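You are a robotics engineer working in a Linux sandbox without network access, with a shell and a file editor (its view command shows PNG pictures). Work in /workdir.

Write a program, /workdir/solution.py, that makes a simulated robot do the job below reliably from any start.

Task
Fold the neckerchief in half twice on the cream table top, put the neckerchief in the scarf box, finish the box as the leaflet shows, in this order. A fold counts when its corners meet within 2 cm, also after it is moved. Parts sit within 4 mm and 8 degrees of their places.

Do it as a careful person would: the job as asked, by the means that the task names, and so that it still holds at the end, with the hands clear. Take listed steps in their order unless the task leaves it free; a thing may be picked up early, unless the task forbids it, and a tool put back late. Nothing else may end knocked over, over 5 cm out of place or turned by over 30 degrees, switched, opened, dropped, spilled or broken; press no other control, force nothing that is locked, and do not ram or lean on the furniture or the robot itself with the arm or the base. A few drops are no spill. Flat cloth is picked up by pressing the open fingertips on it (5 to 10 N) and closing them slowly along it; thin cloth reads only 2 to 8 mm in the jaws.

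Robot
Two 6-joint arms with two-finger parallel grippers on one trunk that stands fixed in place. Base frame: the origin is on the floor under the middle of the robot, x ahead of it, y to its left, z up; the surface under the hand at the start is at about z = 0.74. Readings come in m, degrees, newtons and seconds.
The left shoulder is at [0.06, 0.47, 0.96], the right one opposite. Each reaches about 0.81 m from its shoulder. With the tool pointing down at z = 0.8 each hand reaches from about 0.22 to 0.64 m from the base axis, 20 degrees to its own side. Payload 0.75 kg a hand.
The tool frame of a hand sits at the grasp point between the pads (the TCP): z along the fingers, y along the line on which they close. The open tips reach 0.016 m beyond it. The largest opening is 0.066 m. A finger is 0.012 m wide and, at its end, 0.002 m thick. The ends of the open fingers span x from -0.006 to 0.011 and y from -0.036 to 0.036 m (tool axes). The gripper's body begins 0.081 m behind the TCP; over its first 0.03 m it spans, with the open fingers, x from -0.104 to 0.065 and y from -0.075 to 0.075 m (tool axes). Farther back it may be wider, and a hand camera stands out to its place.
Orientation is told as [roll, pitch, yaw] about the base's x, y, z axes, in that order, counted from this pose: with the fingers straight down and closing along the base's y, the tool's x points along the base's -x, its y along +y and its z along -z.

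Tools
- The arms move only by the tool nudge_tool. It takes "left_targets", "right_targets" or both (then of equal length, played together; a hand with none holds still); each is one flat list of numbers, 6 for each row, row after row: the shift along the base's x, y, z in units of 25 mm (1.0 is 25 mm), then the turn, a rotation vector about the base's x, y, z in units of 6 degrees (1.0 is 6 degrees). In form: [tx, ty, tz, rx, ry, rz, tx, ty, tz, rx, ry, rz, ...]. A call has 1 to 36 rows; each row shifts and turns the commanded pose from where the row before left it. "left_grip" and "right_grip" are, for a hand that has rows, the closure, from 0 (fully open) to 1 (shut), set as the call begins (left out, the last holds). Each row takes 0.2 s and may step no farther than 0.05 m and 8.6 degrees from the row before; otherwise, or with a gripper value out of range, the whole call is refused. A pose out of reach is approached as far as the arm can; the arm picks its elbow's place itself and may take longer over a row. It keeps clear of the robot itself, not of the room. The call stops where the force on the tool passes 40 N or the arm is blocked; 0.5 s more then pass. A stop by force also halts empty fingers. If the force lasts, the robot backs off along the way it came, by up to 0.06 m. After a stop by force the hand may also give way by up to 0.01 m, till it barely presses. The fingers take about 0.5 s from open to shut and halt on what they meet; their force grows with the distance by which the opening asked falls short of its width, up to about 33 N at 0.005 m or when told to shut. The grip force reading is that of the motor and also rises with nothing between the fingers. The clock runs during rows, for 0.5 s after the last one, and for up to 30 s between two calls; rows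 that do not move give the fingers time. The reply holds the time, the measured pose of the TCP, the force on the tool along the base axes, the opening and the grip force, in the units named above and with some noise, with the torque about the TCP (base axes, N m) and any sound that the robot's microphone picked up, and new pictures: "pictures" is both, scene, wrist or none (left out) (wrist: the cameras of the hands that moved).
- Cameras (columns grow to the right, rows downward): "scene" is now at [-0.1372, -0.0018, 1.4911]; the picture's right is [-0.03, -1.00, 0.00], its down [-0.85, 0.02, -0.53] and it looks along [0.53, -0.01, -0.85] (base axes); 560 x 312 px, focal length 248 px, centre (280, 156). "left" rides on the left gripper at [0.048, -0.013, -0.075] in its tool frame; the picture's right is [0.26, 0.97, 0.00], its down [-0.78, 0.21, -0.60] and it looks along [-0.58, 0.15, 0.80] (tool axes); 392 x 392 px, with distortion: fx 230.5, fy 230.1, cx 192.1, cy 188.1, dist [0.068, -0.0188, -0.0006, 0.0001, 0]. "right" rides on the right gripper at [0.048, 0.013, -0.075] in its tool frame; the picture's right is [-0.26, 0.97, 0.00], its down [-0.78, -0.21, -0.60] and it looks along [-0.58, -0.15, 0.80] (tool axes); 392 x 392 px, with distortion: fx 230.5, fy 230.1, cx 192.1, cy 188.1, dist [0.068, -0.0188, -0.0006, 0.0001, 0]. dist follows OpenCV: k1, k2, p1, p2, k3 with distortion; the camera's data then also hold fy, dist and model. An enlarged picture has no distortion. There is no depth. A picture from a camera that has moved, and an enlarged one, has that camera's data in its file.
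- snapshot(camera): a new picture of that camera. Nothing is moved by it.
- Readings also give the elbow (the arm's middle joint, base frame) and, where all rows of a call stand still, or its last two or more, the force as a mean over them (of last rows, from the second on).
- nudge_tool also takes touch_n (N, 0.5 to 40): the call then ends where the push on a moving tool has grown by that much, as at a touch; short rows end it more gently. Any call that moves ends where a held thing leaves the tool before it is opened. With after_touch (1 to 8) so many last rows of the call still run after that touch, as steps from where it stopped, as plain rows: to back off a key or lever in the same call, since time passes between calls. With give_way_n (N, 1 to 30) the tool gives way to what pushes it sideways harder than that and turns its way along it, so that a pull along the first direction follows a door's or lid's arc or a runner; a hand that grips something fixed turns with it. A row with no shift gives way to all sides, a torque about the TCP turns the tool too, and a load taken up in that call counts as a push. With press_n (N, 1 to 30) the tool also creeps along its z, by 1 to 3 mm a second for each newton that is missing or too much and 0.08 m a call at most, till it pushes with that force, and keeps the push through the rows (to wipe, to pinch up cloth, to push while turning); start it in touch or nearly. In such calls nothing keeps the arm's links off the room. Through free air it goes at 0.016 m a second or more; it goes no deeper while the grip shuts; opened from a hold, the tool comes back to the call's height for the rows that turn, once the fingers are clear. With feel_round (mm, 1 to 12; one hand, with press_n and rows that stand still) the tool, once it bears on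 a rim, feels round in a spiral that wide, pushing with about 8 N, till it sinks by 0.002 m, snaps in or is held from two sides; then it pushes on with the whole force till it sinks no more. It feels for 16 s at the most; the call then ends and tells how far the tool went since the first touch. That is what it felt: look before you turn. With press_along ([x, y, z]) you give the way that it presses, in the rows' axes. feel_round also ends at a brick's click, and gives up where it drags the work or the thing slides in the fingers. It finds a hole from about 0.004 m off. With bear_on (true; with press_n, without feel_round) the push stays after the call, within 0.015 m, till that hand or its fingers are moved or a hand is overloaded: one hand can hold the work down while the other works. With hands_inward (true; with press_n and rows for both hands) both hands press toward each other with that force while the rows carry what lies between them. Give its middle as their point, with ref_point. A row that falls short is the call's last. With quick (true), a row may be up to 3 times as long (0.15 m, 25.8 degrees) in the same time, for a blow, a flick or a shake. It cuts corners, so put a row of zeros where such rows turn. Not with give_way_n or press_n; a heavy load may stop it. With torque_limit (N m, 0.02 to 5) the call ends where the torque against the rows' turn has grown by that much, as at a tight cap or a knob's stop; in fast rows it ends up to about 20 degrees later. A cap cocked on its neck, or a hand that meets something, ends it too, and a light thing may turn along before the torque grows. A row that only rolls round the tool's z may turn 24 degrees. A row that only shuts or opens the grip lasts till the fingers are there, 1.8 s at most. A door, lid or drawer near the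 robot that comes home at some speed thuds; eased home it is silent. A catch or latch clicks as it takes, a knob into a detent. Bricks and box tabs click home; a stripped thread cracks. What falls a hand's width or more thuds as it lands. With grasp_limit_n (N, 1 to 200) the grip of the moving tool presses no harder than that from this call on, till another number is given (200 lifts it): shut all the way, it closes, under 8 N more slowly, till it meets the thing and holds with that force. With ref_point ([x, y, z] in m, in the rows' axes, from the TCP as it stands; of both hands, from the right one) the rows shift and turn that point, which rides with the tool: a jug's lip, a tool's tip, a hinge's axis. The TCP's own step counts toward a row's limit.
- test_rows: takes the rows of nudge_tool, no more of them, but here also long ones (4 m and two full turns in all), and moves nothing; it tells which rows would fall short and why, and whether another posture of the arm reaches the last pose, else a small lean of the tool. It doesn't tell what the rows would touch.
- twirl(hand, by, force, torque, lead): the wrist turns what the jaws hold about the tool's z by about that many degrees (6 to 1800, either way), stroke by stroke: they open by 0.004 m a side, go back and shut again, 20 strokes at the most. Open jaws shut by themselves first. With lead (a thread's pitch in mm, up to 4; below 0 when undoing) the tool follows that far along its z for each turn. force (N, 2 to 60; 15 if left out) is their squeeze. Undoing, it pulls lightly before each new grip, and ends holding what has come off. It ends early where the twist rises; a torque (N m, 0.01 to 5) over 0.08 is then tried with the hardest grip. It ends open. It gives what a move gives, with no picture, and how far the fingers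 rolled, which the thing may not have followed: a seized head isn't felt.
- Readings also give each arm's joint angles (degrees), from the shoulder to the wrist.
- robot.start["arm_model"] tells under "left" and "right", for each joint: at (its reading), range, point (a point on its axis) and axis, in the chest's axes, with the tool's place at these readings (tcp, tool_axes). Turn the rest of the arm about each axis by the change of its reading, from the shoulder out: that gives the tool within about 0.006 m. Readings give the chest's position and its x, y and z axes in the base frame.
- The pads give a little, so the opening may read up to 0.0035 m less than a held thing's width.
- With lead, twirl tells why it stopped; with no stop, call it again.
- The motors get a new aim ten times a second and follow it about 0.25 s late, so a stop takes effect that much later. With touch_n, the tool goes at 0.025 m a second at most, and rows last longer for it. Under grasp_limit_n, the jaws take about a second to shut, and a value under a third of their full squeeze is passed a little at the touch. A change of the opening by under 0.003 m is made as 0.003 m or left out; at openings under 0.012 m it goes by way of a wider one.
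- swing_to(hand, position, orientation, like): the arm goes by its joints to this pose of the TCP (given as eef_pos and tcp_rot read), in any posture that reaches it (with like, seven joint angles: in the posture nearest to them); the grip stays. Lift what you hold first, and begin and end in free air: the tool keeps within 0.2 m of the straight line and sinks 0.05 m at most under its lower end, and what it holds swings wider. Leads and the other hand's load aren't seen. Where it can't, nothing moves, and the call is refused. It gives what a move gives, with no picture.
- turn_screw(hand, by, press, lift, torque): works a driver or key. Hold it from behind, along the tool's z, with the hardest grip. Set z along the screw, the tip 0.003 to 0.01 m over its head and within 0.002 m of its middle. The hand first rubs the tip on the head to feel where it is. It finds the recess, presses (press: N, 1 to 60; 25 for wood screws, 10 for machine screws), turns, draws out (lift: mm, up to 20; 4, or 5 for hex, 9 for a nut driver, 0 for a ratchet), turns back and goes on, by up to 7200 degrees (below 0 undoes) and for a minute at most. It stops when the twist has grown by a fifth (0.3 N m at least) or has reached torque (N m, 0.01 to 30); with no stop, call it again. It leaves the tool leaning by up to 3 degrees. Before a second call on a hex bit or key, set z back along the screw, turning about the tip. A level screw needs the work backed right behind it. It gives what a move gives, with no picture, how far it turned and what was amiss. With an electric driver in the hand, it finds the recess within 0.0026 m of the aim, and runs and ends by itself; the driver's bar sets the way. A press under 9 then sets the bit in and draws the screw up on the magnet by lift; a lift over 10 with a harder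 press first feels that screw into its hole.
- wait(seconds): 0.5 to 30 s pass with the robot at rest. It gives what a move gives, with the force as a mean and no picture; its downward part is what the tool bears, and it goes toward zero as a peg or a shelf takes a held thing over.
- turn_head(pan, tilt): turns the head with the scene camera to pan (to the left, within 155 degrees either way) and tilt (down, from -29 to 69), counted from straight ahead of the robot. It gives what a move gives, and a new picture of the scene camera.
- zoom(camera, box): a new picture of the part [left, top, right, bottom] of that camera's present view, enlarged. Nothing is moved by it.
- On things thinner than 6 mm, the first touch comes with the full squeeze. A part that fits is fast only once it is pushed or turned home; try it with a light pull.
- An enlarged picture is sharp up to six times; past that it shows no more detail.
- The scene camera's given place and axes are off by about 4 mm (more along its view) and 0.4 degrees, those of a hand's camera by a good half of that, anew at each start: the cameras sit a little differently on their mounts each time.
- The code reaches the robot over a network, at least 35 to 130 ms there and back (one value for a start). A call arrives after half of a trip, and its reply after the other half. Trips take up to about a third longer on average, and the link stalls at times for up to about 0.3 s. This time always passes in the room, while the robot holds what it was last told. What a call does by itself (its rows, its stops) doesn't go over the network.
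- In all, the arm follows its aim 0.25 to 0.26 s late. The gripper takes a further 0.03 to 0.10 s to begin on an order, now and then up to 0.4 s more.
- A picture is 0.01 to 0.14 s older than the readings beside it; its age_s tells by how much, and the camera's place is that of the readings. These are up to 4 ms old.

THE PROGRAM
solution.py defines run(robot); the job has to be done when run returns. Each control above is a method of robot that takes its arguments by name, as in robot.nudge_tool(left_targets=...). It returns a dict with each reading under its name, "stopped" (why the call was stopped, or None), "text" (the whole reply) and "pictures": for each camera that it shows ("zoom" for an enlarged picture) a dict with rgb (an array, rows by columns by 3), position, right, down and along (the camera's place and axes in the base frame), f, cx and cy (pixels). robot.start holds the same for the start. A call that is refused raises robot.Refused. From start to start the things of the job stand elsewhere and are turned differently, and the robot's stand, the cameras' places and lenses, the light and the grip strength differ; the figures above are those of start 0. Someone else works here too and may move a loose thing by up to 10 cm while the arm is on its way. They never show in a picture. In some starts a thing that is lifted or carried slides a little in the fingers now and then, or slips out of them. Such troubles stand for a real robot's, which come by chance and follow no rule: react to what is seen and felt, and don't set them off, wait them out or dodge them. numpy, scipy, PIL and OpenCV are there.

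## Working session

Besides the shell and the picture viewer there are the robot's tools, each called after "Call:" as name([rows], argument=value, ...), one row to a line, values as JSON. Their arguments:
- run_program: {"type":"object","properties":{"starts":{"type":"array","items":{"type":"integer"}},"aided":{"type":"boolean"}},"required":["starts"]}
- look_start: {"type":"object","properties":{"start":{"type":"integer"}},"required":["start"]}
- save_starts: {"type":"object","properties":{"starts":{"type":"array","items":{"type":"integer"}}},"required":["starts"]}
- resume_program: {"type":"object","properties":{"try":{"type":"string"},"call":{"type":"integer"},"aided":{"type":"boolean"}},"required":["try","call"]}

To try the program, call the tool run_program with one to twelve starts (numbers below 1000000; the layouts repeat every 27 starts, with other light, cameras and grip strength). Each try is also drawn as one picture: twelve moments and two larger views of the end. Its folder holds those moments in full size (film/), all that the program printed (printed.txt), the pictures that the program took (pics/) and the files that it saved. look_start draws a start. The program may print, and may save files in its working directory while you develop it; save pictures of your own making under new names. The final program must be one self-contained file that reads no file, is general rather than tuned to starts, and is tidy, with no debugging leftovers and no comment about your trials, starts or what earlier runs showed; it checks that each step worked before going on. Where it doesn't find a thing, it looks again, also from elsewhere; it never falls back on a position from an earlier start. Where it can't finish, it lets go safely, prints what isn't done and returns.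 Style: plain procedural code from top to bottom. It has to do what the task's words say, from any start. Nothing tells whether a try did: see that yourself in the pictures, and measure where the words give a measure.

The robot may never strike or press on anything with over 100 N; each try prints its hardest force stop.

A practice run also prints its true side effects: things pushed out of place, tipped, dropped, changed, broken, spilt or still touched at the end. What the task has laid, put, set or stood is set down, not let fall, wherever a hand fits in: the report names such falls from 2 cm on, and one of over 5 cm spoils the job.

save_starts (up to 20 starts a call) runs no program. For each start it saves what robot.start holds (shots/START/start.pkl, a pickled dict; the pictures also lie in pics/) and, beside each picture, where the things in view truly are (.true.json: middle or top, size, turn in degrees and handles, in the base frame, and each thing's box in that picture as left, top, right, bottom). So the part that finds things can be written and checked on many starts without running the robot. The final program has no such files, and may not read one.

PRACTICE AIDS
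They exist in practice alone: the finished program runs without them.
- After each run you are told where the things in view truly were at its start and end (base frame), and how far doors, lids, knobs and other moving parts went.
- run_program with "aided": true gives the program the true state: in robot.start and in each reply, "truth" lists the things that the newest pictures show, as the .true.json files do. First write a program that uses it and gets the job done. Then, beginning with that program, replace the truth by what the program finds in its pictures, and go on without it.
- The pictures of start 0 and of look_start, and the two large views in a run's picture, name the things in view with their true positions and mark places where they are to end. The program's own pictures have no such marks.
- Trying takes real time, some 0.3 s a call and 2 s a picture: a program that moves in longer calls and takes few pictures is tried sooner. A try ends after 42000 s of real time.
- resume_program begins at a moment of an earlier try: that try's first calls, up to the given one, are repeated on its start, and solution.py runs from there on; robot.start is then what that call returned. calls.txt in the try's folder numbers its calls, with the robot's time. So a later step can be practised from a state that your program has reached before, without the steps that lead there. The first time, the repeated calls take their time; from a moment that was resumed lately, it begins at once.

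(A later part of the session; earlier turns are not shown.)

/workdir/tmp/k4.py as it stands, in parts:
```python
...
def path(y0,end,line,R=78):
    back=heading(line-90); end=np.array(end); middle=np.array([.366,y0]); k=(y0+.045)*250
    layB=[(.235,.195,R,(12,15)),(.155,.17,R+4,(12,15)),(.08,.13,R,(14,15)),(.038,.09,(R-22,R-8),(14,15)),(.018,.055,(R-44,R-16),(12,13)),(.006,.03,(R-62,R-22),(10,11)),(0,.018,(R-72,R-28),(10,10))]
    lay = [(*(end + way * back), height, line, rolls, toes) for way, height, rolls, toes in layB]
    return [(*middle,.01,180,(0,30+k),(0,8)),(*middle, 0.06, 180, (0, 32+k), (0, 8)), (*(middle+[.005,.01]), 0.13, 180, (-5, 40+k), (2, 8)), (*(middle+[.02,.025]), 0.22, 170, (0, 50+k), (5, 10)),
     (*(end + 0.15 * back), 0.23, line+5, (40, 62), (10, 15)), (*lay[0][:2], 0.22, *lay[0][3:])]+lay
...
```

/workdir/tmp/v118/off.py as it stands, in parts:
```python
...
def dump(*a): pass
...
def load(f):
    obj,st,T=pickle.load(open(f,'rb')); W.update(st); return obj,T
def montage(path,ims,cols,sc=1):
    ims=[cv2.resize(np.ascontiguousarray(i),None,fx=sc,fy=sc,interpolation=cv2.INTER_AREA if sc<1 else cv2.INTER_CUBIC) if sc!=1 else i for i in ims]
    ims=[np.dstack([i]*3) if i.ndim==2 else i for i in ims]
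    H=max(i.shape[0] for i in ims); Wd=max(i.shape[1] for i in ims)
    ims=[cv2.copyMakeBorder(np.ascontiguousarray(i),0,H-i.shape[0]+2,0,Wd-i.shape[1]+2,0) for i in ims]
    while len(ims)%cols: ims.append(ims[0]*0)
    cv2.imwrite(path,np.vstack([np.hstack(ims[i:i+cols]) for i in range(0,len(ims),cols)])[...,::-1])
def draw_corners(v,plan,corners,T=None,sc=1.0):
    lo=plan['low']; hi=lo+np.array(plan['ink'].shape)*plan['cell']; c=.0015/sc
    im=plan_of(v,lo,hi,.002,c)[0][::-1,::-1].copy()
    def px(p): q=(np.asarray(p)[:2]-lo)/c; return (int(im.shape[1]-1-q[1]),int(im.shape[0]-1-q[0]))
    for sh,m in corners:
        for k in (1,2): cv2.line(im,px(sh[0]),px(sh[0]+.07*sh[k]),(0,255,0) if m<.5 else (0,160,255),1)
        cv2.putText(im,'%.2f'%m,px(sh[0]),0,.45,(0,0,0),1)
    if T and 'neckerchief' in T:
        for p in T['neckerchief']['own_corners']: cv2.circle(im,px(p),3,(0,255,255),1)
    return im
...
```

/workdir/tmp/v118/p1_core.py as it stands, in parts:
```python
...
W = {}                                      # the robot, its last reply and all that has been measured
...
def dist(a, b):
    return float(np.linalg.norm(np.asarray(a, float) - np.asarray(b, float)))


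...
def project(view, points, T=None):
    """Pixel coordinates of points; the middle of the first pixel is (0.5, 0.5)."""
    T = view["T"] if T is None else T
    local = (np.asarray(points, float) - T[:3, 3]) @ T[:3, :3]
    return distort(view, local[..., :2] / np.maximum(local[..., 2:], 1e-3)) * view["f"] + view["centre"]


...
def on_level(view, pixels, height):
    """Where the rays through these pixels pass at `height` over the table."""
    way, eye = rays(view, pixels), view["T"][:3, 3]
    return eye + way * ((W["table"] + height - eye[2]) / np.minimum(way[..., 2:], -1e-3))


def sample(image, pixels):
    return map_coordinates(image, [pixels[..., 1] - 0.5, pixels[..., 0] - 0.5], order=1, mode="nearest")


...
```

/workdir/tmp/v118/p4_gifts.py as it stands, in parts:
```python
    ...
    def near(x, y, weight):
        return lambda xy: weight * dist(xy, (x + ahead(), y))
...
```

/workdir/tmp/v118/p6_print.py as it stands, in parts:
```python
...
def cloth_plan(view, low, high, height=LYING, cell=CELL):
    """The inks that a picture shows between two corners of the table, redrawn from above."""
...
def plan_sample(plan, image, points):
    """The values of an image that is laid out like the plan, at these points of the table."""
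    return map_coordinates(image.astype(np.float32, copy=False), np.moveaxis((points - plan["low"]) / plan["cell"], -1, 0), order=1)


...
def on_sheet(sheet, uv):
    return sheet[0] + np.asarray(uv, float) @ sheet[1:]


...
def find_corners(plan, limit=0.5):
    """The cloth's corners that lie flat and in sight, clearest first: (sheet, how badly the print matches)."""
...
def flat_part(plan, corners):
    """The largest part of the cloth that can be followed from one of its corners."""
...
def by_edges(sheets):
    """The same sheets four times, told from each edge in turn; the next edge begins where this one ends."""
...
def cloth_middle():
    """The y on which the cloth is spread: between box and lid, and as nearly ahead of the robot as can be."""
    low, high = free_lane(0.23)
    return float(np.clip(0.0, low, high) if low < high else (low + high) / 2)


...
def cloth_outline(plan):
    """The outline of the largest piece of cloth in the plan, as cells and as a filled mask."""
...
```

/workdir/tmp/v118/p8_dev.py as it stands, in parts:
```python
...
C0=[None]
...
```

```bash
cd /workdir; python3 tmp/us.py 118; python3 tmp/f3.py 118; python3 tmp/lp.py 116 117 118
```

```text
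118_start28 n0/0 
   184 #103 FROM_HEAP rb w22 ~ lC w22 PC ~ rC w30 !!short ~ rC w22 PC ~ ~ ~ lb w21 PC ~ lC w22 t334 <r K+1 D+1 x0> L n3/44 
   504 #245 BY_EDGE w22/21 len0.33 t299 n4/49 
   566 #276 FIRST_FOLD w22/22 laidA[9/24] n2/21 S[9/23/395] ONCE[13,4,14,1] 
   613 #303 FROM_HEAP lC w21 ~ rC w22 PC ~ ~ ~ lb w22 PC ~ lC w22 t301 <r K+1 D+1 x0> L n4/49 
   834 #403 FIRST_FOLD w21/22 laidA[6/16] n2/21 S[6/16/394] ONCE[8,2,9,0] ONCE[7,-4,8,0] LOW[9,6,3] 
   912 #450 SECOND_FOLD s7[1,6] laidB[33] n1/9 S[2/12/33] TWICE[-2,0,-1,1] LOW[6,12,5] 
   1032 #514 BOX_SQUARE sc39 IN[2,5]5 IN[2,5]6 BOXED[6] DONE:fold_into_box
118_start36 n0/0 
   241 #141 FROM_HEAP lb w18 ~ rC w21 PC ~ ~ ~ lC w23 PC ~ rC w18 t300 <l K+1 D+1 x0> L n2/37 
   464 #249 BY_EDGE w26/21 len0.33 t297 L n3/43 
   524 #286 BY_EDGE w23/26 len0.33 t298 n5/49 
   584 #318 FIRST_FOLD w18/23 laidA[14/32] n2/21 S[14/31/394] ONCE[4,5,9,0] ONCE[4,-3,7,0] LOW[17,11,1] 
   654 #358 FROM_HEAP lC w21 ~ rC w23 PC ~ lC w21 t320 <r K+1 D+1 x0> L n2/29 
   796 #445 BY_EDGE w23/23 len0.33 t297 n4/49 
   856 #477 FIRST_FOLD w21/21 laidA[8/25] n2/21 S[8/24/397] ONCE[1,5,5,0] ONCE[1,-2,1,0] LOW[14,10,0] 
   921 #510 FROM_HEAP rC w21 ~ lC w21 PC ~ rC w23 t336 <l K+1 D+1 x0> L n4/49 
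   1058 #584 FIRST_FOLD w18/23 laidA[16/18] n2/20 S[17/18/395] ONCE[4,1,12,0] ONCE[10,-3,19,0] LOW[0,14,0] 
   1123 #617 SECOND_FOLD s5[1,4] laidB[31] n1/8 S[10/11/31] TWICE[-4,9,5,-19] LOW[0,4,5] 
   1230 #676 FROM_HEAP lC w31 n1/8 S[6/15/36] TWICE[-1,11,8,-22] LOW[4,4,6] 
   1286 #705 FROM_HEAP lb w44 n1/9 S[6/13/33] TWICE[-1,13,5,-23] LOW[4,16,6]
118_start38 !!force n1/2 
   240 #149 FROM_HEAP rC w24 ~ lb w20 PC ~ lC w24 t300 <r K+1 D+1 x0> L n4/49 
   391 #223 FIRST_FOLD w20/24 laidA[14/18] n2/21 S[12/17/396] ONCE[11,4,19,0] ONCE[6,-5,18,0] LOW[5,14,0] 
   460 #256 SECOND_FOLD s6[2,4] laidB[24] n1/9 S[5/18/23] TWICE[-2,1,-3,17] LOW[15,16,0] 
   576 #315 FROM_HEAP lC w24 ~ rb w32 ~ rC w24 PC ~ rC w20 t301 <l K+1 D+1 x0> L n4/47 
   765 #410 BY_EDGE w20/20 len0.33 t298 L n4/49 
   830 #453 FIRST_FOLD w20/24 laidA[11/16] n2/21 S[11/17/394] ONCE[9,0,10,0] ONCE[10,5,8,0] LOW[14,14,2] 
   895 #486 FROM_HEAP lC w24 ~ rb w24 PC ~ rC !!short w20 t300 <l K+1 D+1 x0> L n4/42 
   1036 #576 BY_EDGE w24/20 len0.33 t301 L n3/43 
   1098 #612 BY_EDGE w24/24 len0.33 t301 n4/48 
   1167 #658 FIRST_FOLD w24/20 laidA[13/50] n2/20 ONCE[-3,-2,8,0] ONCE[3,-2,8,0] LOW[2,11,3] 
   1241 #691 SECOND_FOLD s8[0,8] n2/20 ONCE[-4,-4,8,0] ONCE[-3,8,-7,0] 
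   1280 #724 FROM_HEAP lC w24 ~ rb w24 PC ~ rC w20 t314 <l K+1 D+1 x0> L n3/33
118_start39 n1/0 
   252 #151 FROM_HEAP rC w22 ~ lb w23 PC ~ lC !!short w23 t297 <r K+1 D+1 x0> L n3/44 
   403 #230 BY_EDGE w20/23 len0.33 t303 n4/49 
   463 #263 FIRST_FOLD w20/22 laidA[14/16] n2/21 S[14/16/397] ONCE[-1,2,3,0] ONCE[5,0,6,0] LOW[4,8,-1] 
   534 #296 SECOND_FOLD s5[1,4] laidB[30] n1/8 S[6/8/30] TWICE[14,5,-1,12] LOW[4,20,0] 
   645 #362 FROM_HEAP lC w29 ~ ~ ~ ~ rb w27 ~ rb w22 PC ~ rC w21 t297 <l K+1 D+1 x0> L n4/49 
   872 #467 FIRST_FOLD w21/22 laidA[14/14] n2/21 S[14/14/398] ONCE[4,-3,5,0] ONCE[9,5,8,0] LOW[-3,11,0] 
   938 #500 SECOND_FOLD s2[3,0] laidB[23] n1/9 S[7/11/23] TWICE[18,-1,0,19] LOW[0,14,3] 
   1055 #573 FROM_HEAP lC w18 ~ rC w22 PC ~ rC !!short !!short w23 t298 <l K+1 D+1 x0> L n3/45 
   1196 #651 BY_EDGE w21/22 len0.33 t297 n3/46 
   1261 #689 FIRST_FOLD w20/19 laidA[7/16] n2/21 S[6/14/397] ONCE[4,4,8,0] ONCE[-1,-1,2,0] LOW[5,9,-2]
118_start41 n1/2 
   306 #179 FROM_HEAP rC w21 ~ lb w21 PC ~ lC w21 t301 <r K+1 D+1 x0> L n3/44 
   463 #266 BY_EDGE w21/21 len0.33 t320 n4/49 
   530 #302 FIRST_FOLD w21/21 laidA[12/18] n2/21 S[12/19/395] ONCE[4,4,11,0] ONCE[9,-3,15,0] LOW[6,10,1] 
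   598 #335 SECOND_FOLD s8[3,5] laidB[28] n1/9 S[10/12/27] TWICE[9,-3,-4,0] LOW[8,6,3] 
   710 #402 BOX_SQUARE sc34 IN[9,-2]-2 IN[10,-1]-2 BOXED[24] DONE:fold_into_box !pack_gifts Trouble('not in its pocket: guest soap, lip balm') pack_gifts<stage END[24] DONE:close_box
118_start42 n0/0 
   207 #108 FROM_HEAP rb w21 ~ ~ lC w21 PC ~ rC w18 t339 <l K+1 D+1 x0> L n4/49 
   365 #185 FIRST_FOLD w21/21 laidA[11/17] n2/21 S[11/17/396] ONCE[8,-1,14,0] ONCE[9,9,15,1] 
   424 #226 FROM_HEAP lC w29 ~ ~ ~ rC w21 PC ~ rC w29 ~ ~ rC w21 PC ~ rC w21 t320 <l K+1 D+1 x0> L n1/14 
   728 #371 FROM_HEAP lb w26 ~ ~ ~ ~ rb w21 PC ~ lC w18 PC ~ rC !!short w29 ~ rb w21 PC ~ rC w31 !!short n0/0 
   1045 #505 FROM_HEAP rb w23 ~ ~ lC w21 PC ~ ~ rC w0 ~ rC w21 PC ~ rC w23 t313 <l K+1 D+1 x0> L n4/49
118_start43 n0/0 
   248 #148 FROM_HEAP rb w24 ~ ~ lC w20 PC ~ rC w20 t338 <l K+1 D+1 x0> L n3/48 
   415 #235 FIRST_FOLD w24/20 laidA[10/16] n2/21 S[10/18/396] ONCE[7,-3,12,0] ONCE[6,3,15,0] LOW[0,44,2] 
   485 #268 SECOND_FOLD s5[1,4] laidB[23] n1/9 S[3/7/22] TWICE[-1,11,0,0] LOW[6,2,6] 
   592 #328 FROM_HEAP lC w20 ~ rC w20 PC ~ rC w34 ~ rb w20 PC ~ rC w31 ~ rC w20 PC ~ rC w20 t303 <l K+1 D+1 x0> L n4/49 
   904 #485 FIRST_FOLD w20/20 laidA[10/13] n2/21 S[10/13/397] ONCE[3,0,3,0] ONCE[8,-2,13,0] LOW[0,1,2] 
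   979 #525 SECOND_FOLD s4[2,2] laidB[35] n1/5 S[5/10/29] 
   1082 #595 FROM_HEAP lC w20 ~ rb w27 ~ rb w41 ~ rb ~ rb w27 ~ rb w31 ~ rb w31 n0/0
118_start44 n0/0 
   232 #130 FROM_HEAP rb w23 ~ ~ lC w23 PC ~ ~ ~ rC w20 PC ~ rC w23 t331 t334 <l K-1 D+1 x0> L n3/49 
   496 #263 FIRST_FOLD w20/23 laidA[14/34] n2/21 S[13/34/395] ONCE[7,-4,13,0] ONCE[-1,-1,6,0] LOW[8,16,0] 
   573 #303 SECOND_FOLD s4[2,2] laidB[32] n1/6 S[8/12/31] TWICE[-2,-3,16,-4] LOW[0,12,2] 
   681 #361 BOX_SQUARE sc35 IN[-1,-2]1 IN[-1,-2]1 BOXED[29] DONE:fold_into_box !!slip !!slip !pack_gifts Trouble('not in its pocket: guest soap') pack_gifts<stage END[29] DONE:close_box
118_start46 n1/0 
   242 #148 FROM_HEAP rC w22 ~ lb w22 PC ~ lC w22 t297 <r K+1 D+1 x0> L n4/49 
   389 #220 FIRST_FOLD w22/22 laidA[19/30] n2/21 S[18/29/405] ONCE[9,10,15,0] ONCE[26,-2,34,0] 
   438 #249 FROM_HEAP rC w22 ~ lb w22 PC ~ lC w22 t298 <r K+1 D+1 x0> L n4/49 
   581 #320 FIRST_FOLD w22/22 laidA[8/15] n2/21 S[7/14/396] ONCE[5,-1,12,0] ONCE[10,-1,21,0] LOW[3,12,0] 
   655 #360 SECOND_FOLD s5[1,4] laidB[37] n1/8 S[5/8/35] TWICE[13,-4,2,25] LOW[6,14,5] 
   762 #420 FROM_HEAP lC w19 ~ rb w22 PC ~ rC w22 t301 <l K+1 D+1 x0> L n4/49 
   907 #505 FIRST_FOLD w22/22 laidA[12/21] n2/21 S[13/21/400] ONCE[2,7,3,0] ONCE[7,-2,13,0] LOW[10,13,-1] 
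   985 #552 SECOND_FOLD s-3[2,-4] s-3[-4,0] s-4[-4,0] n2/21 S[12/21/397] ONCE[2,8,-2,0] ONCE[5,-2,14,0] LOW[10,11,0] 
   1054 #610 SECOND_FOLD s-3[-1,-2] s-3[-1,-2] s-4[-7,3] n2/21 S[12/21/397] 
   1103 #664 FROM_HEAP lC w22 ~ rC w19 PC ~ lC w22 t286 t295 <r K-1 D+1 x0> L n3/17 
   1252 #742 BY_EDGE w19/22 len0.33 t301 n5/49
118_start51 n1/2 
   193 #100 FROM_HEAP rC w22 ~ lC w21 PC ~ rC w22 t300 <l K+1 D+1 x0> L n4/49 
   341 #179 FIRST_FOLD w21/22 laidA[15/16] n2/21 S[14/16/401] ONCE[5,-5,11,0] ONCE[8,4,9,0] LOW[0,10,1] 
   414 #212 SECOND_FOLD s4[1,2] laidB[46] n1/6 S[5/9/45] TWICE[39,-1,-2,50] LOW[3,26,6] 
   527 #280 FROM_HEAP lC w21 ~ rb w21 PC ~ rC w19 t303 <l K+1 D+1 x0> L n4/49 
   657 #351 FIRST_FOLD w22/19 laidA[16/30] n2/21 S[16/30/410] ONCE[-3,6,-11,0] 
   703 #380 FROM_HEAP rC w21 ~ lb w21 PC ~ lC w21 t301 <r K+1 D+1 x0> L n4/49 
   837 #451 FIRST_FOLD w21/21 laidA[11/15] n2/21 S[11/14/398] ONCE[4,-4,10,0] ONCE[5,1,1,0] LOW[1,10,2] 
   910 #491 SECOND_FOLD s2[0,2] laidB[17] n1/9 S[4/8/17] TWICE[9,-2,-4,3] LOW[4,12,8] 
   1024 #559 BOX_SQUARE sc39 IN[8,-4]3 IN[8,-1]4 BOXED[14] DONE:fold_into_box
118_start52 !!slip n0/0 
   254 #141 FROM_HEAP rb w22 ~ ~ ~ ~ lb w18 PC ~ rC w22 PC ~ ~ lC cl4.87 ~ lC w22 PC ~ ~ rC w22 t334 <l K+1 D+1 x0> L n4/44 
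   590 #291 BY_EDGE w28/20 len0.33 t302 L n3/46 
   641 #326 BY_EDGE w20/22 len0.33 t298 n3/48 
   698 #358 FIRST_FOLD w20/20 laidA[10/12] n2/21 S[10/12/398] ONCE[3,5,6,0] ONCE[3,-2,9,0] LOW[2,5,2] 
   761 #391 SECOND_FOLD s5[-1,6] laidB[12] n1/9 S[5/5/12] TWICE[-3,2,-4,-4] LOW[0,0,6] 
   873 #457 BOX_SQUARE sc40 IN[-3,4]2 IN[-2,5]1 BOXED[5] DONE:fold_into_box DONE:pack_gifts END[6] DONE:close_box
118_start53 !!short n0/0 
   298 #173 FROM_HEAP rb w17 ~ ~ lC w20 PC ~ rC w20 t301 <l K+1 D+1 x0> L n4/49 
   455 #246 FIRST_FOLD w23/20 laidA[10/28] n2/21 S[11/27/396] ONCE[9,-4,11,0] ONCE[9,6,18,0] LOW[2,12,0] 
   523 #277 SECOND_FOLD s4[0,4] laidB[35] n1/9 S[9/16/33] TWICE[3,18,22,6] LOW[9,12,5] 
   631 #334 FROM_HEAP lC w23 ~ rb w26 ~ rb w20 PC ~ rC w20 t301 <l K+1 D+1 x0> L n2/40 
   818 #425 FROM_HEAP rb w20 ~ lC w23 PC ~ rC w23 t348 <l K+1 D+1 x0> L n3/48 
   973 #511 FIRST_FOLD w23/20 laidA[17/32] n2/20 S[18/31/391] ONCE[5,-2,19,0] ONCE[10,17,1,1] 
   1021 #538 FROM_HEAP rC w30 n1/20 S[31/34/372] 
   1062 #560 FROM_HEAP lb w40 n1/20 S[29/30/377] 
   1101 #582 FROM_HEAP lC w20 ~ rC w23 PC ~ lC w23 t335 <r K+1 D+1 x0> L n4/49 
   1244 #655 FIRST_FOLD w23/20 laidA[14/26] n2/20 S[14/25/395] ONCE[6,-3,14,0] ONCE[6,-2,12,0] LOW[4,7,0]
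28 #450 | step 6.9137 [0.914 6. ] | pinched [('right', 0.0022)] | pinched [('left', 0.0034)] | length 0.1769
  once  (-12 196  9) ( -6 196 11) (  6 -196  1) ( -5 -186  6)
  drawn (-17 178  8) (-10 177 10) ( 10 -177  1) ( -3 -168  6)
  hangB ( 19  -9 61) ( 18   0 52) (-18   0 33) (-37  12 40)
  laidB ( -2   3 10) ( -3   1 10) (  3  -1  3) (-17  24  0)
36 #617 | step 4.6395 [1.14 3.5 ] | pinched [('right', 0.0018)] | pinched [('left', 0.0047)] | length 0.1765
  once  (-15 198  4) (  1 196  1) ( -1 -196  1) (-17 -189  5)
  drawn (-23 173  4) ( -7 168  1) (  7 -168  2) ( -8 -164  5)
  hangB (  3  -7 66) (  3  -4 64) ( -3   4 30) (-24  17 35)
  laidB ( -3  -4  4) (-13  -7  1) ( 13   7  1) ( -1   5  1)
38 #256 | step 6.2015 [1.702 4.5 ] | pinched [('right', 0.0024)] | pinched [('left', 0.0024)] | length 0.1763
  once  ( -9 203 15) ( -3 193 13) (  3 -193  1) (-10 -182  4)
  drawn (-16 181 16) (-11 171 13) ( 11 -171  1) ( -4 -164  4)
  hangB ( 25  -8 56) ( 18   4 57) (-18  -4 32) (-35  10 38)
  laidB ( -6   1 18) ( -6   4 14) (  6  -4  3) ( -3  16  0)
39 #296 | step 5.2657 [1.266 4. ] | pinched [('right', 0.004)] | pinched [('left', 0.0026)] | length 0.1770
  once  ( -3 190  2) (  7 198  1) ( -7 -198  1) (-20 -190  7)
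  drawn ( -8 171  2) (  3 177  1) ( -3 -177  1) (-15 -172  6)
  hangB ( 18  13 50) ( 22   1 44) (-22  -1 30) (-20  30 20)
  laidB (-11  20  4) ( -2   2  2) (  2  -2  1) ( -7  26  1)
39 #500 | step 2.1778 [ 2.678 -0.5 ] | pinched [('right', 0.0026)] | pinched [('left', 0.0022)] | length 0.1752
  once  ( -6 191  3) (  5 197  5) ( -5 -197  1) (-19 -199  2)
  drawn ( -8 173  3) (  4 177  5) ( -4 -177  1) (-17 -181  2)
  hangB ( 30  15 45) ( 38   4 47) (-38  -4 33) (-32  22 21)
  laidB (  2  21  5) (  2   0  6) ( -2   0  2) ( -6  11  1)
41 #335 | step 7.9816 [2.982 5. ] | pinched [('right', 0.0018)] | pinched [('left', 0.0021)] | length 0.1753
  once  (-12 201  5) ( -6 193 12) (  6 -193  4) ( -9 -184 11)
  drawn (-18 173  6) (-13 163 13) ( 13 -163  3) (  0 -159 11)
  hangB ( 23   6 36) ( 20  12 49) (-20 -12 34) (-19   5 23)
  laidB (  7   9  9) ( -9   7 15) (  9  -7  1) (  6   2  1)
43 #268 | step 5.2061 [0.706 4.5 ] | pinched [('right', 0.002)] | pinched [('left', 0.0034)] | length 0.1757
  once  (-13 189 11) ( -1 197  1) (  1 -197  1) ( -9 -199  1)
  drawn (-13 170 11) ( -1 176  1) (  1 -176  1) ( -7 -180  2)
  hangB ( 19   3 65) ( 11   0 43) (-11   0 32) (-13   0 32)
  laidB (-19   0 12) ( -1   0  1) (  1   0  1) ( -7  -5  1)
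43 #525 | step 3.6404 [2.14 1.5 ] | pinched [('right', 0.0024)] | pinched [('left', 0.002)] | length 0.1746
  once  (-12 199  7) (  0 198  1) (  0 -198  1) ( -8 -195  2)
  drawn (-19 178  7) ( -6 176  1) (  6 -176  1) ( -4 -175  2)
  hangB ( 39  25 51) ( 18   0 47) (-18   0 33) (-16  28 19)
  laidB (  3  33  8) ( -3   0  2) (  3   0  1) ( -2  20  1)
44 #303 | step 4.4824 [1.982 2.5 ] | pinched [('right', 0.0017)] | pinched [('left', 0.0035)] | length 0.1745
  once  (-27 178  1) (  2 196  1) ( -2 -196  6) (-15 -199  7)
  drawn (-33 157  1) ( -3 173  1) (  3 -173  7) (-10 -181  7)
  hangB ( 15  14 42) (  2  -9 31) ( -2   9 18) ( -2   4 21)
  laidB (-17  22  4) ( -2  -6  2) (  2   6  1) ( -5   6  1)
46 #360 | step 5.3420 [1.342 4. ] | pinched [('right', 0.0022)] | pinched [('left', 0.0022)] | length 0.1743
  once  ( -2 196  2) ( 11 197  1) (-11 -197  1) (-17 -196  5)
  drawn ( -6 178  2) (  7 177  1) ( -7 -177  1) (-14 -178  4)
  hangB ( 21   8 62) ( 27   1 52) (-27  -1 33) (-34   4 32)
  laidB (  2  34  6) ( -1   2  5) (  1  -2  5) (  5  28  1)
51 #212 | step 3.9000 [1.4 2.5] | pinched [('right', 0.0025)] | pinched [('left', 0.0022)] | length 0.1758
  once  ( -7 187  7) (  3 198  1) ( -3 -198  1) (-16 -203  2)
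  drawn (-11 165  7) (  0 173  1) (  0 -173  1) (-13 -180  1)
  hangB (  0  24 47) ( 11   2 32) (-11  -2 23) (-11  -8 30)
  laidB ( -4  42  8) ( -1  -2  1) (  1   2  1) (-10   2  1)
51 #491 | step 2.4968 [-0.003 2.5 ] | pinched [('right', 0.0022)] | pinched [('left', 0.0067)] | length 0.1772
  once  ( -5 190 10) (  3 198  1) ( -3 -198  1) (-14 -199  4)
  drawn ( -6 172 10) (  2 178  1) ( -2 -178  1) (-13 -180  3)
  hangB ( 36   7 53) ( 33   0 49) (-33   0 33) (-33   7 23)
  laidB (  0  12 11) (  0  -2  1) (  0   2  1) ( -6   4  1)
52 #391 | step 4.7691 [-0.731 5.5 ] | pinched [('right', 0.0022)] | pinched [('left', 0.0034)] | length 0.1771
  once  ( -8 199  2) (  1 198  1) ( -1 -198  1) (-11 -192  2)
  drawn (-15 180  2) ( -5 177  1) (  5 -177  1) ( -5 -172  2)
  hangB ( 28  -4 58) ( 26   2 51) (-26  -2 30) (-26   4 30)
  laidB ( -1   2  3) ( -3  -2  2) (  3   2  2) ( -1   9  1)
53 #277 | step 3.6320 [0.132 3.5 ] | pinched [('right', 0.0017)] | pinched [('left', 0.0026)] | length 0.1763
  once  (-20 182 15) (  0 197  5) (  0 -197  1) (-10 -199  1)
  drawn (-19 162 15) (  1 174  4) ( -1 -174  1) (-11 -178  1)
  hangB (  7  12 53) (  6  -3 33) ( -6   3 21) ( -9  -9 33)
  laidB (-25  10 18) ( -2  -3  4) (  2   3  1) (  4  19  1)
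```

View /workdir/tmp/a.png

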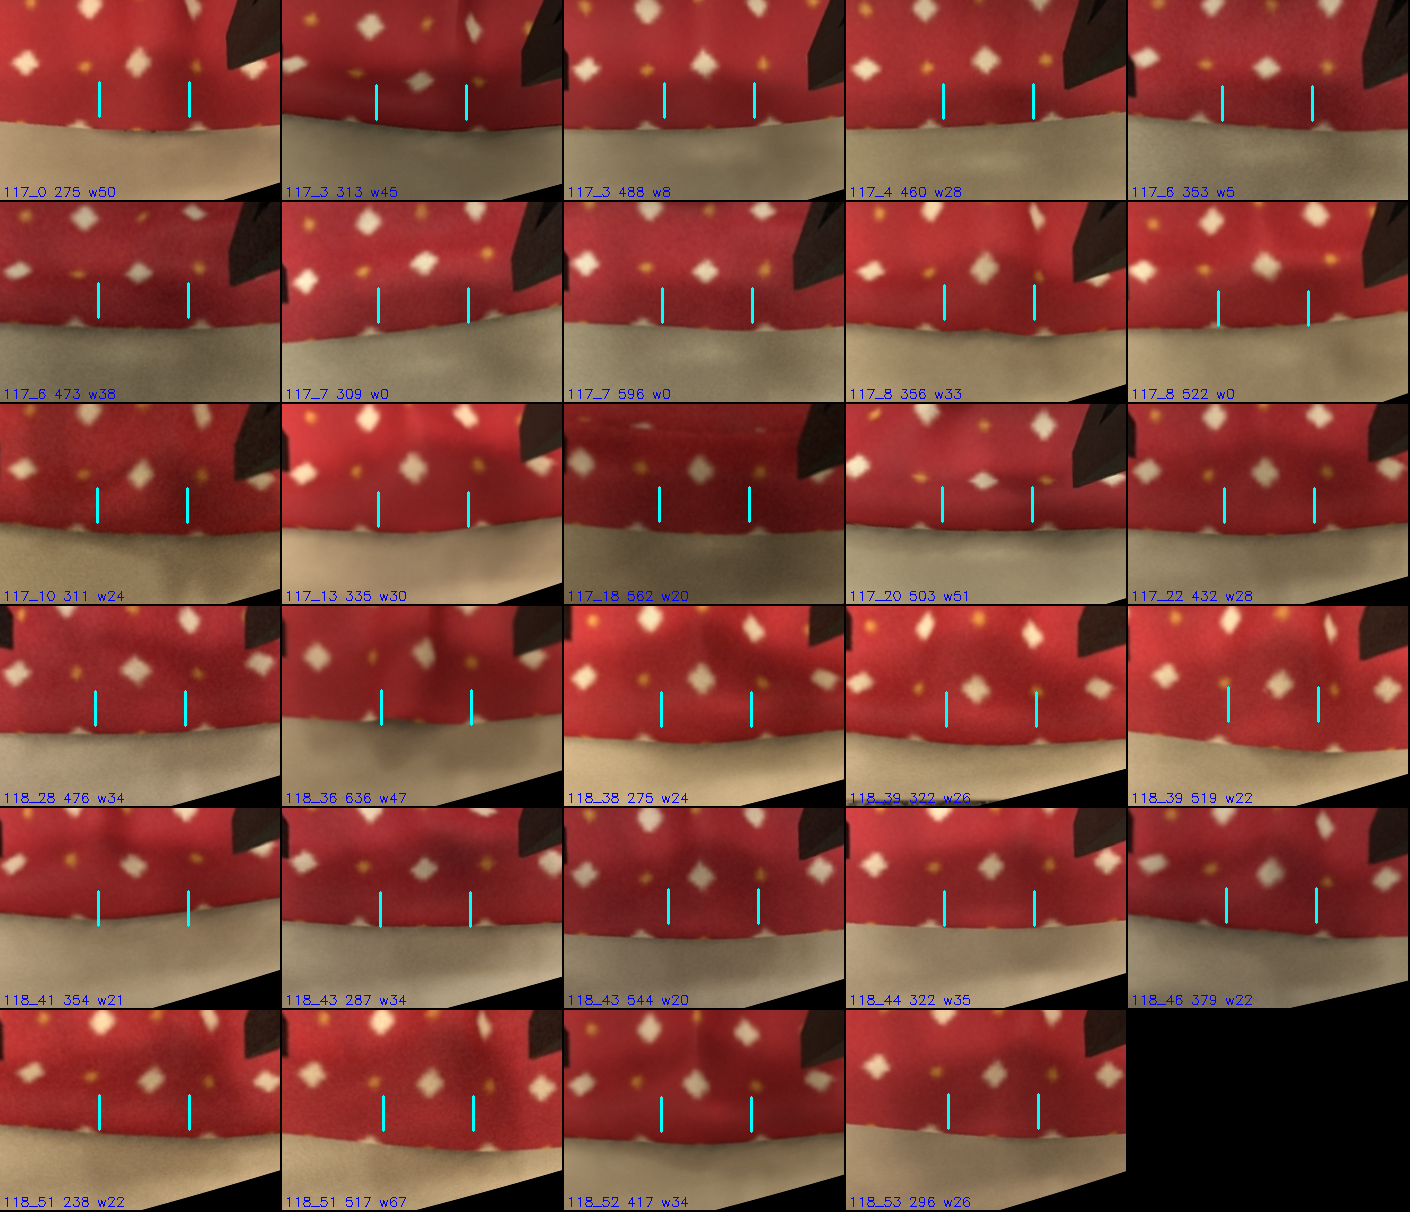

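```bash
cd /workdir; cat > tmp/ch.py <<'EOF'
import sys; sys.path.insert(0,'/workdir/dev')
from off import *
import os
# ch.py RUN.. : cache of flat states before F1 (sheets) and following once states
C=pickle.load(open('/workdir/tmp/ch.pkl','rb')) if os.path.exists('/workdir/tmp/ch.pkl') else {}
def pl(v):
    low, high = np.array([0.2, cloth_middle() - 0.3]), np.array([0.68, cloth_middle() + 0.3]); return cloth_plan(v,low,high)
if __name__=='__main__':
 for r in sys.argv[1:]:
  for d in sorted(glob.glob('/workdir/runs/%s_start*'%r),key=lambda d:int(d.split('start')[1])):
    S=sorted((int(f.split('/')[-1].split('_')[0]),f) for f in glob.glob(d+'/[0-9]*_state.pkl'))
    for l in open(d+'/log.txt'):
        if 'STEP first_fold' in l:
            n=int(l.split()[1][1:]); k=max(i for i,x in enumerate(S) if x[0]<=n)
            if k+1>=len(S) or S[k][1] in C: continue
            v0,T0=load(S[k][1]); plan=pl(v0); sheets=flat_part(plan,[s for s,_ in find_corners(plan,.4)])
            C[S[k][1]]=(sheets,S[k+1][1])
 pickle.dump(C,open('/workdir/tmp/ch.pkl','wb'))
EOF
time python3 tmp/ch.py 117 118
cat > tmp/ch2.py <<'EOF'
import sys; sys.path.insert(0,'/workdir/tmp')
from ch import *
def chamfer(plan,sheet):
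    o=plan["low"]+cloth_outline(plan)[0]*plan["cell"]
    uv=(o-sheet[0])@np.linalg.inv(sheet[1:]); near=(abs(uv)<.06).all(1)
    return uv[near].sum(1).min() if near.any() else .1
rows=[]
for f,(sheets,f1) in C.items():
    if sys.argv[1:] and not any('/'+a+'_' in f for a in sys.argv[1:]): continue
    v1,T1=load(f1); v0,T0=load(f); C0,C1=(np.array(T['neckerchief']['own_corners']) for T in(T0,T1)); plan=pl(v0)
    E=by_edges(sheets)
    far=np.argsort(-C0[:,0])[:2]; far=far[np.argsort(-C0[far,1])]; near=[k for k in np.argsort(-C0[:,1]) if k not in far]
    def m(a):
        best=None
        for e in E:
            node=min(e,key=lambda n:n[0]+n[1]); sh=e[node]
            if dist(sh[0],C0[a,:2])<.08: return node,chamfer(plan,sh)*1000,dist(sh[0],C0[a,:2])*1000,C0[a,2]*1000-740
        return (9,9),99,99,99
    for a,b,s in zip(far,near,'LR'):
        rows.append((dist(C1[a],C1[b])*1000,f.split('/')[-2].replace('start','')+':'+f.split('/')[-1][:3],s,m(a),m(b),(C1[a]-C1[b])*1000,C1[b,2]*1000-740))
for r in sorted(rows,key=lambda r:r[0]): print('%3d %-11s %s far %s ch%3d ret%3d z%2d | near %s ch%3d ret%3d z%2d |'%(r[0],r[1],r[2],sum(r[3][0]),*r[3][1:],sum(r[4][0]),*r[4][1:]),r[5].round().astype(int),int(r[6]))
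EOF
python3 tmp/ch2.py
```

```text
  5 117_4:247   R far 1 ch 14 ret 33 z 1 | near 0 ch  3 ret  5 z 1 | [5 3 0] 1
  6 118_28:403  L far 0 ch  8 ret  3 z 5 | near 0 ch  7 ret  4 z 1 | [-6  0 -2] 11
  6 118_39:689  L far 0 ch 16 ret  4 z 1 | near 1 ch 38 ret 50 z 1 | [-6 -2  1] 1
  7 118_46:320  R far 0 ch  5 ret  6 z 1 | near 0 ch  4 ret  6 z 1 | [-6  1  4] 1
  7 118_36:477  L far 0 ch 14 ret  8 z 2 | near 0 ch  4 ret  5 z 3 | [-7 -3  1] 1
  8 117_13:272  L far 0 ch 14 ret  3 z 1 | near 0 ch  8 ret  5 z 7 | [-8  2  0] 4
  8 117_5:373   L far 0 ch 13 ret  5 z 1 | near 0 ch  5 ret  4 z 1 | [-8 -1  3] 1
  8 118_28:276  L far 0 ch 12 ret  3 z 1 | near 0 ch  4 ret  1 z 2 | [-8  1  3] 1
  9 117_20:277  R far 0 ch  6 ret  9 z 6 | near 0 ch  5 ret  5 z 1 | [-8  4  2] 7
  9 117_0:221   R far 0 ch  2 ret  4 z 3 | near 0 ch  1 ret  3 z 4 | [-7 -2  6] 1
  9 117_6:291   R far 0 ch  6 ret  6 z 1 | near 0 ch  1 ret  2 z 1 | [-9 -3  0] 1
  9 118_43:485  R far 0 ch 12 ret  8 z 1 | near 0 ch  3 ret 10 z 1 | [-9  3  1] 1
 10 117_6:417   R far 0 ch 14 ret  6 z 1 | near 0 ch  3 ret  2 z 1 | [-10  -1   0] 1
 10 118_52:358  L far 1 ch 10 ret 30 z 1 | near 0 ch  4 ret  5 z 1 | [-10   1   1] 1
 10 117_22:351  R far 0 ch  9 ret  6 z 2 | near 0 ch 11 ret 11 z 1 | [-10   2   0] 7
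 10 118_43:235  R far 0 ch  6 ret  2 z 1 | near 1 ch 31 ret 32 z 1 | [-10  -2   0] 1
 10 118_38:453  R far 0 ch  5 ret  7 z 8 | near 0 ch 27 ret 33 z 1 | [-9 -6  1] 18
 11 117_4:382   R far 0 ch 11 ret  6 z 1 | near 0 ch  7 ret  7 z 1 | [-9  6 -2] 7
 11 118_42:185  R far 0 ch  4 ret  6 z 1 | near 0 ch  4 ret  3 z 1 | [-11   0   0] 1
 11 117_5:314   L far 0 ch  9 ret  5 z 1 | near 0 ch  2 ret  2 z 1 | [-11   1   0] 1
 11 118_53:246  R far 0 ch 10 ret  5 z 1 | near 0 ch  3 ret  5 z 3 | [-11  -2   0] 1
 11 118_51:451  R far 0 ch 12 ret  4 z 1 | near 0 ch  5 ret  3 z 1 | [-11  -1   3] 1
 11 118_52:358  R far 0 ch 14 ret  2 z 1 | near 0 ch  6 ret  6 z 3 | [-10   6   1] 1
 11 118_38:223  L far 0 ch 11 ret  9 z17 | near 0 ch 20 ret 21 z 1 | [-6 10  2] 13
 12 118_41:302  L far 0 ch  8 ret  4 z 4 | near 0 ch 17 ret 19 z 1 | [-6  8 -7] 12
 12 118_46:505  L far 0 ch  5 ret  5 z 1 | near 0 ch 10 ret  2 z 1 | [-11   6   2] 9
 13 117_7:534   R far 0 ch 15 ret  9 z 1 | near 0 ch  1 ret  5 z 1 | [-13  -2   1] 1
 13 117_18:464  L far 0 ch 14 ret  5 z 2 | near 0 ch  5 ret  3 z 1 | [-11  -7   2] 2
 13 118_38:658  L far 0 ch  9 ret 12 z 4 | near 0 ch  7 ret  2 z 1 | [-12   3   5] 1
 13 117_10:266  R far 0 ch  5 ret  3 z 1 | near 0 ch  2 ret  4 z 1 | [-13  -3   1] 1
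 13 118_44:263  R far 0 ch  7 ret  6 z 7 | near 0 ch 10 ret 21 z 1 | [-13  -3   1] 6
 13 118_43:485  L far 0 ch  8 ret  6 z 3 | near 0 ch  1 ret 10 z 3 | [-12   1   6] 1
 13 118_39:467  L far 0 ch  5 ret  2 z 2 | near 0 ch 17 ret 33 z 1 | [-12  -6  -2] 5
 13 117_3:546   L far 0 ch 16 ret 10 z 1 | near 0 ch  5 ret  3 z 1 | [-10   6  -7] 11
 13 117_20:443  R far 0 ch  7 ret 11 z 9 | near 1 ch 41 ret 42 z 1 | [-13   0   4] 5
 13 118_36:318  L far 0 ch 18 ret 14 z 1 | near 0 ch  8 ret  5 z 2 | [-13   4   0] 1
 13 118_39:263  L far 0 ch 12 ret  9 z 1 | near 0 ch  5 ret  3 z 1 | [-11  -8   1] 1
 13 117_18:464  R far 2 ch 10 ret 12 z 1 | near 0 ch  9 ret  9 z 5 | [-13  -1   4] 1
 13 117_22:351  L far 0 ch  8 ret  4 z 1 | near 0 ch 11 ret  3 z 1 | [-12   7   1] 1
 13 118_51:179  R far 0 ch 17 ret  7 z 1 | near 0 ch  2 ret  3 z 1 | [-13  -5   1] 1
 14 118_46:320  L far 0 ch 11 ret  5 z 1 | near 0 ch 23 ret 25 z 1 | [-14  -1   1] 1
 14 117_7:534   L far 0 ch 13 ret  7 z 1 | near 0 ch  6 ret  6 z 1 | [-10 -10   1] 2
 14 118_39:467  R far 0 ch 13 ret  5 z 1 | near 0 ch  0 ret  6 z 3 | [-14  -2   1] 1
 14 118_53:655  R far 0 ch 12 ret  7 z 1 | near 0 ch 11 ret  9 z 7 | [-14  -2   2] 1
 14 117_7:238   R far 1 ch 18 ret 18 z 1 | near 0 ch 11 ret 14 z 1 | [-14   0   3] 1
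 14 117_3:546   R far 0 ch 16 ret  9 z 1 | near 0 ch  4 ret  3 z 4 | [-13   6   1] 1
 14 118_51:451  L far 0 ch  7 ret  2 z 5 | near 0 ch  4 ret  0 z 1 | [-8 -8  9] 1
 14 118_39:689  R far 0 ch 12 ret  2 z 1 | near 0 ch  4 ret  3 z 1 | [-13   5   4] 2
 14 117_8:305   R far 2 ch 40 ret 43 z 1 | near 0 ch  4 ret  2 z 8 | [-14  -1   4] 1
 14 117_3:417   R far 0 ch  8 ret  4 z 1 | near 0 ch  5 ret  5 z 7 | [-14   4   2] 1
 15 117_20:277  L far 0 ch 11 ret 10 z 1 | near 0 ch 16 ret 11 z 9 | [-9 10  7] 1
 15 118_51:351  L far 0 ch 12 ret  3 z 1 | near 0 ch 12 ret  9 z 1 | [-3 15  4] 1
 15 117_7:238   L far 0 ch 15 ret  9 z 2 | near 0 ch 17 ret 11 z 1 | [-15  -5   2] 1
 16 118_51:179  L far 0 ch  4 ret  3 z 5 | near 0 ch  5 ret  4 z 1 | [-10 -11   6] 1
 16 117_4:247   L far 0 ch 13 ret 11 z 1 | near 0 ch  9 ret  7 z 9 | [-16   0   3] 1
 16 118_28:403  R far 0 ch 16 ret  8 z 1 | near 0 ch  4 ret  1 z 7 | [-12  10   5] 1
 16 118_39:263  R far 0 ch 18 ret  8 z 1 | near 0 ch  5 ret  2 z 1 | [-13   8   6] 1
 16 117_13:272  R far 0 ch 15 ret  5 z 3 | near 0 ch  0 ret  1 z 1 | [-14   7   5] 1
 16 117_8:305   L far 0 ch  3 ret  2 z 6 | near 0 ch  1 ret  0 z 1 | [-12  -6  10] 2
 16 118_42:185  L far 0 ch  7 ret  6 z 1 | near 0 ch 19 ret  8 z 1 | [-15  -7   3] 1
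 17 118_38:453  L far 0 ch  8 ret  4 z 2 | near 0 ch  7 ret 15 z 1 | [-14  -8   6] 1
 17 118_38:223  R far 0 ch 11 ret  7 z 2 | near 0 ch  4 ret  9 z 7 | [-13  11   3] 1
 17 118_36:584  L far 0 ch 11 ret  5 z 1 | near 0 ch 15 ret  7 z 1 | [-17   2   3] 1
 17 117_3:259   L far 0 ch 12 ret  7 z 1 | near 0 ch  5 ret 10 z 1 | [-16  -7   0] 2
 17 117_3:259   R far 0 ch  3 ret  7 z11 | near 0 ch 18 ret 28 z 1 | [-16  -1   7] 4
 17 118_43:235  L far 0 ch  5 ret  7 z 8 | near 0 ch 17 ret 14 z 3 | [-12  -8  10] 1
 17 117_8:461   L far 0 ch 10 ret  4 z 1 | near 0 ch  5 ret  1 z 1 | [-17   5   0] 1
 17 118_46:220  R far 0 ch  8 ret  6 z 2 | near 0 ch  2 ret  1 z 2 | [-13  12   2] 1
 17 117_3:417   L far 0 ch  5 ret  2 z 1 | near 1 ch 31 ret 30 z 1 | [ 5 17  2] 7
 17 118_36:584  R far 0 ch 15 ret  7 z 4 | near 0 ch  1 ret  8 z 1 | [-16   7   4] 1
 17 118_53:511  R far 0 ch 11 ret  5 z 1 | near 0 ch 15 ret  5 z12 | [-14  -2  11] 1
 18 117_4:382   L far 0 ch -1 ret  3 z 9 | near 0 ch  7 ret  4 z 1 | [-12  -1  14] 1
 18 118_41:302  R far 0 ch 14 ret 15 z10 | near 0 ch  7 ret  4 z 1 | [-15   9   7] 4
 19 117_0:221   L far 0 ch 13 ret  6 z 1 | near 0 ch  4 ret  7 z 1 | [-18  -8  -1] 3
 20 118_46:505  R far 0 ch  3 ret 10 z14 | near 0 ch 17 ret 29 z 1 | [ 1 15 14] 2
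 21 117_5:373   R far 1 ch 21 ret  7 z 1 | near 0 ch  5 ret  1 z 1 | [-9 20  1] 1
 23 118_28:276  R far 0 ch 11 ret  6 z 7 | near 0 ch  6 ret  5 z 1 | [-21   9   5] 4
 24 118_36:477  R far 0 ch 11 ret 11 z12 | near 0 ch  7 ret  2 z 8 | [-13  15  14] 1
 25 118_53:655  L far 0 ch 14 ret 15 z14 | near 0 ch  4 ret  7 z 1 | [-19 -12  11] 3
 26 117_10:266  L far 0 ch  7 ret 13 z16 | near 3 ch 15 ret  9 z 1 | [-20  -8  16] 5
 26 118_53:246  L far 0 ch  7 ret 11 z14 | near 0 ch  0 ret  4 z 1 | [-20 -15  10] 5
 26 117_5:314   R far 0 ch 15 ret 23 z 1 | near 0 ch  2 ret  2 z 1 | [-10  25   1] 1
 29 118_46:220  L far 0 ch  5 ret  5 z 1 | near 0 ch 12 ret 21 z 1 | [-28   9  -1] 7
 30 118_51:351  R far 0 ch  9 ret  1 z 1 | near 0 ch  5 ret  6 z 1 | [27 14  0] 1
 30 118_36:318  R far 0 ch 10 ret 12 z15 | near 0 ch  6 ret  2 z 2 | [-16  20  17] 4
 30 118_53:511  L far 1 ch 38 ret 41 z 1 | near 0 ch 15 ret  6 z 1 | [-21 -22   5] 7
 31 117_20:443  L far 0 ch 12 ret 23 z 1 | near 0 ch  3 ret  7 z 1 | [-28 -14   1] 1
 34 118_44:263  L far 0 ch 28 ret 27 z 1 | near 0 ch 22 ret  7 z 1 | [-29 -18   0] 1
 35 117_8:461   R far 1 ch 42 ret 41 z 1 | near 0 ch  6 ret  7 z 1 | [-28  18  11] 2
 39 117_6:291   L far 0 ch 17 ret 25 z25 | near 0 ch 16 ret  9 z 1 | [-24 -20  24] 1
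 43 117_6:417   L far 0 ch 23 ret 31 z17 | near 0 ch  4 ret  6 z 1 | [-34 -22  17] 1
 50 118_38:658  R far 1 ch 22 ret 44 z 1 | near 0 ch  8 ret  2 z 1 | [-32  39   0] 1
real	2m54.533s
user	2m43.007s
sys	0m11.635s
```

```bash
cd /workdir; grep -n "def cloth_red" -A8 dev/p*.py; cat > tmp/ch3.py <<'EOF'
import sys; sys.path.insert(0,'/workdir/tmp')
from ch import *
def blunt(v,sheet):
    plan=cloth_plan(v,sheet[0]-.08,sheet[0]+.08,cell=.001)
    uv=np.mgrid[-.02:.06:.0005,-.02:.06:.0005].transpose(1,2,0)
    rgb=np.stack([sample(v['rgb'][...,k].astype(np.float32),project(v,np.concatenate([on_sheet(sheet,uv),np.full(uv.shape[:2]+(1,),W['table']+.002)],-1))) for k in range(3)],-1)
    red=plan_sample(plan,plan['red'],on_sheet(sheet,uv))>.5
    p=uv[red]
    if len(p)==0: return 99,99,rgb,red
    u0=np.median([uv[red[:,j].argmax(),j,0] for j in range(100,160)]); v0=np.median([uv[i,red[i].argmax(),1] for i in range(100,160)])
    s=np.sort(p.sum(1))[8]
    return s*1000,(s-u0-v0)*1000,rgb,red
rows=[]
for f,(sheets,f1) in C.items():
    v1,T1=load(f1); v0,T0=load(f); C0,C1=(np.array(T['neckerchief']['own_corners']) for T in(T0,T1))
    E=by_edges(sheets)
    far=np.argsort(-C0[:,0])[:2]; far=far[np.argsort(-C0[far,1])]; near=[k for k in np.argsort(-C0[:,1]) if k not in far]
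    for a,b,s in zip(far,near,'LR'):
        for e in E:
            if (0,0) in e and dist(e[0,0][0],C0[a,:2])<.08:
                sh=e[0,0]; c1,c2,rgb,red=blunt(v0,sh); im=np.clip(rgb*200/np.percentile(rgb[...,0],90),0,255).astype(np.uint8)
                q=((on_level(v0,project(v0,C0[a]),.002)[:2]-sh[0])@np.linalg.inv(sh[1:])+.02)/.0005; cv2.circle(im,(int(q[1]),int(q[0])),2,(0,255,255),-1); cv2.circle(im,(40,40),1,(0,0,255),-1)
                d=dist(C1[a],C1[b])*1000
                cv2.putText(im,'%d c%d/%d z%d'%(d,c1,c2,C0[a,2]*1000-740),(2,12),0,.4,(0,0,0),1)
                rows.append((d,im))
rows.sort(key=lambda r:-r[0]); montage('/workdir/tmp/a.png',[r[1] for r in rows[:63]],9)
EOF
time python3 tmp/ch3.py
```

```text
dev/p3_see.py:119:def cloth_red(view, rgb=None):
dev/p3_see.py-120-    red, blue, _ = colour(view, rgb, 0.6)
dev/p3_see.py-121-    return (red > 0.58) & (blue > -0.08)
dev/p3_see.py-122-
dev/p3_see.py-123-
dev/p3_see.py-124-def support(view, pixels):
dev/p3_see.py-125-    """The height of what a gift seen at these pixels stands on (the lid, the box's insert or floor, the table), and its xy."""
dev/p3_see.py-126-    for name, height, start in (("lid", LID_HIGH, -1.0), ("box", POCKET_TOP, POCKET_ROW - 0.029), ("box", 0.011, -1.0)):
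dev/p3_see.py-127-        xy = on_level(view, pixels.mean(0), height + 0.014)[:2]
real	0m3.353s
user	0m2.977s
sys	0m0.627s
```

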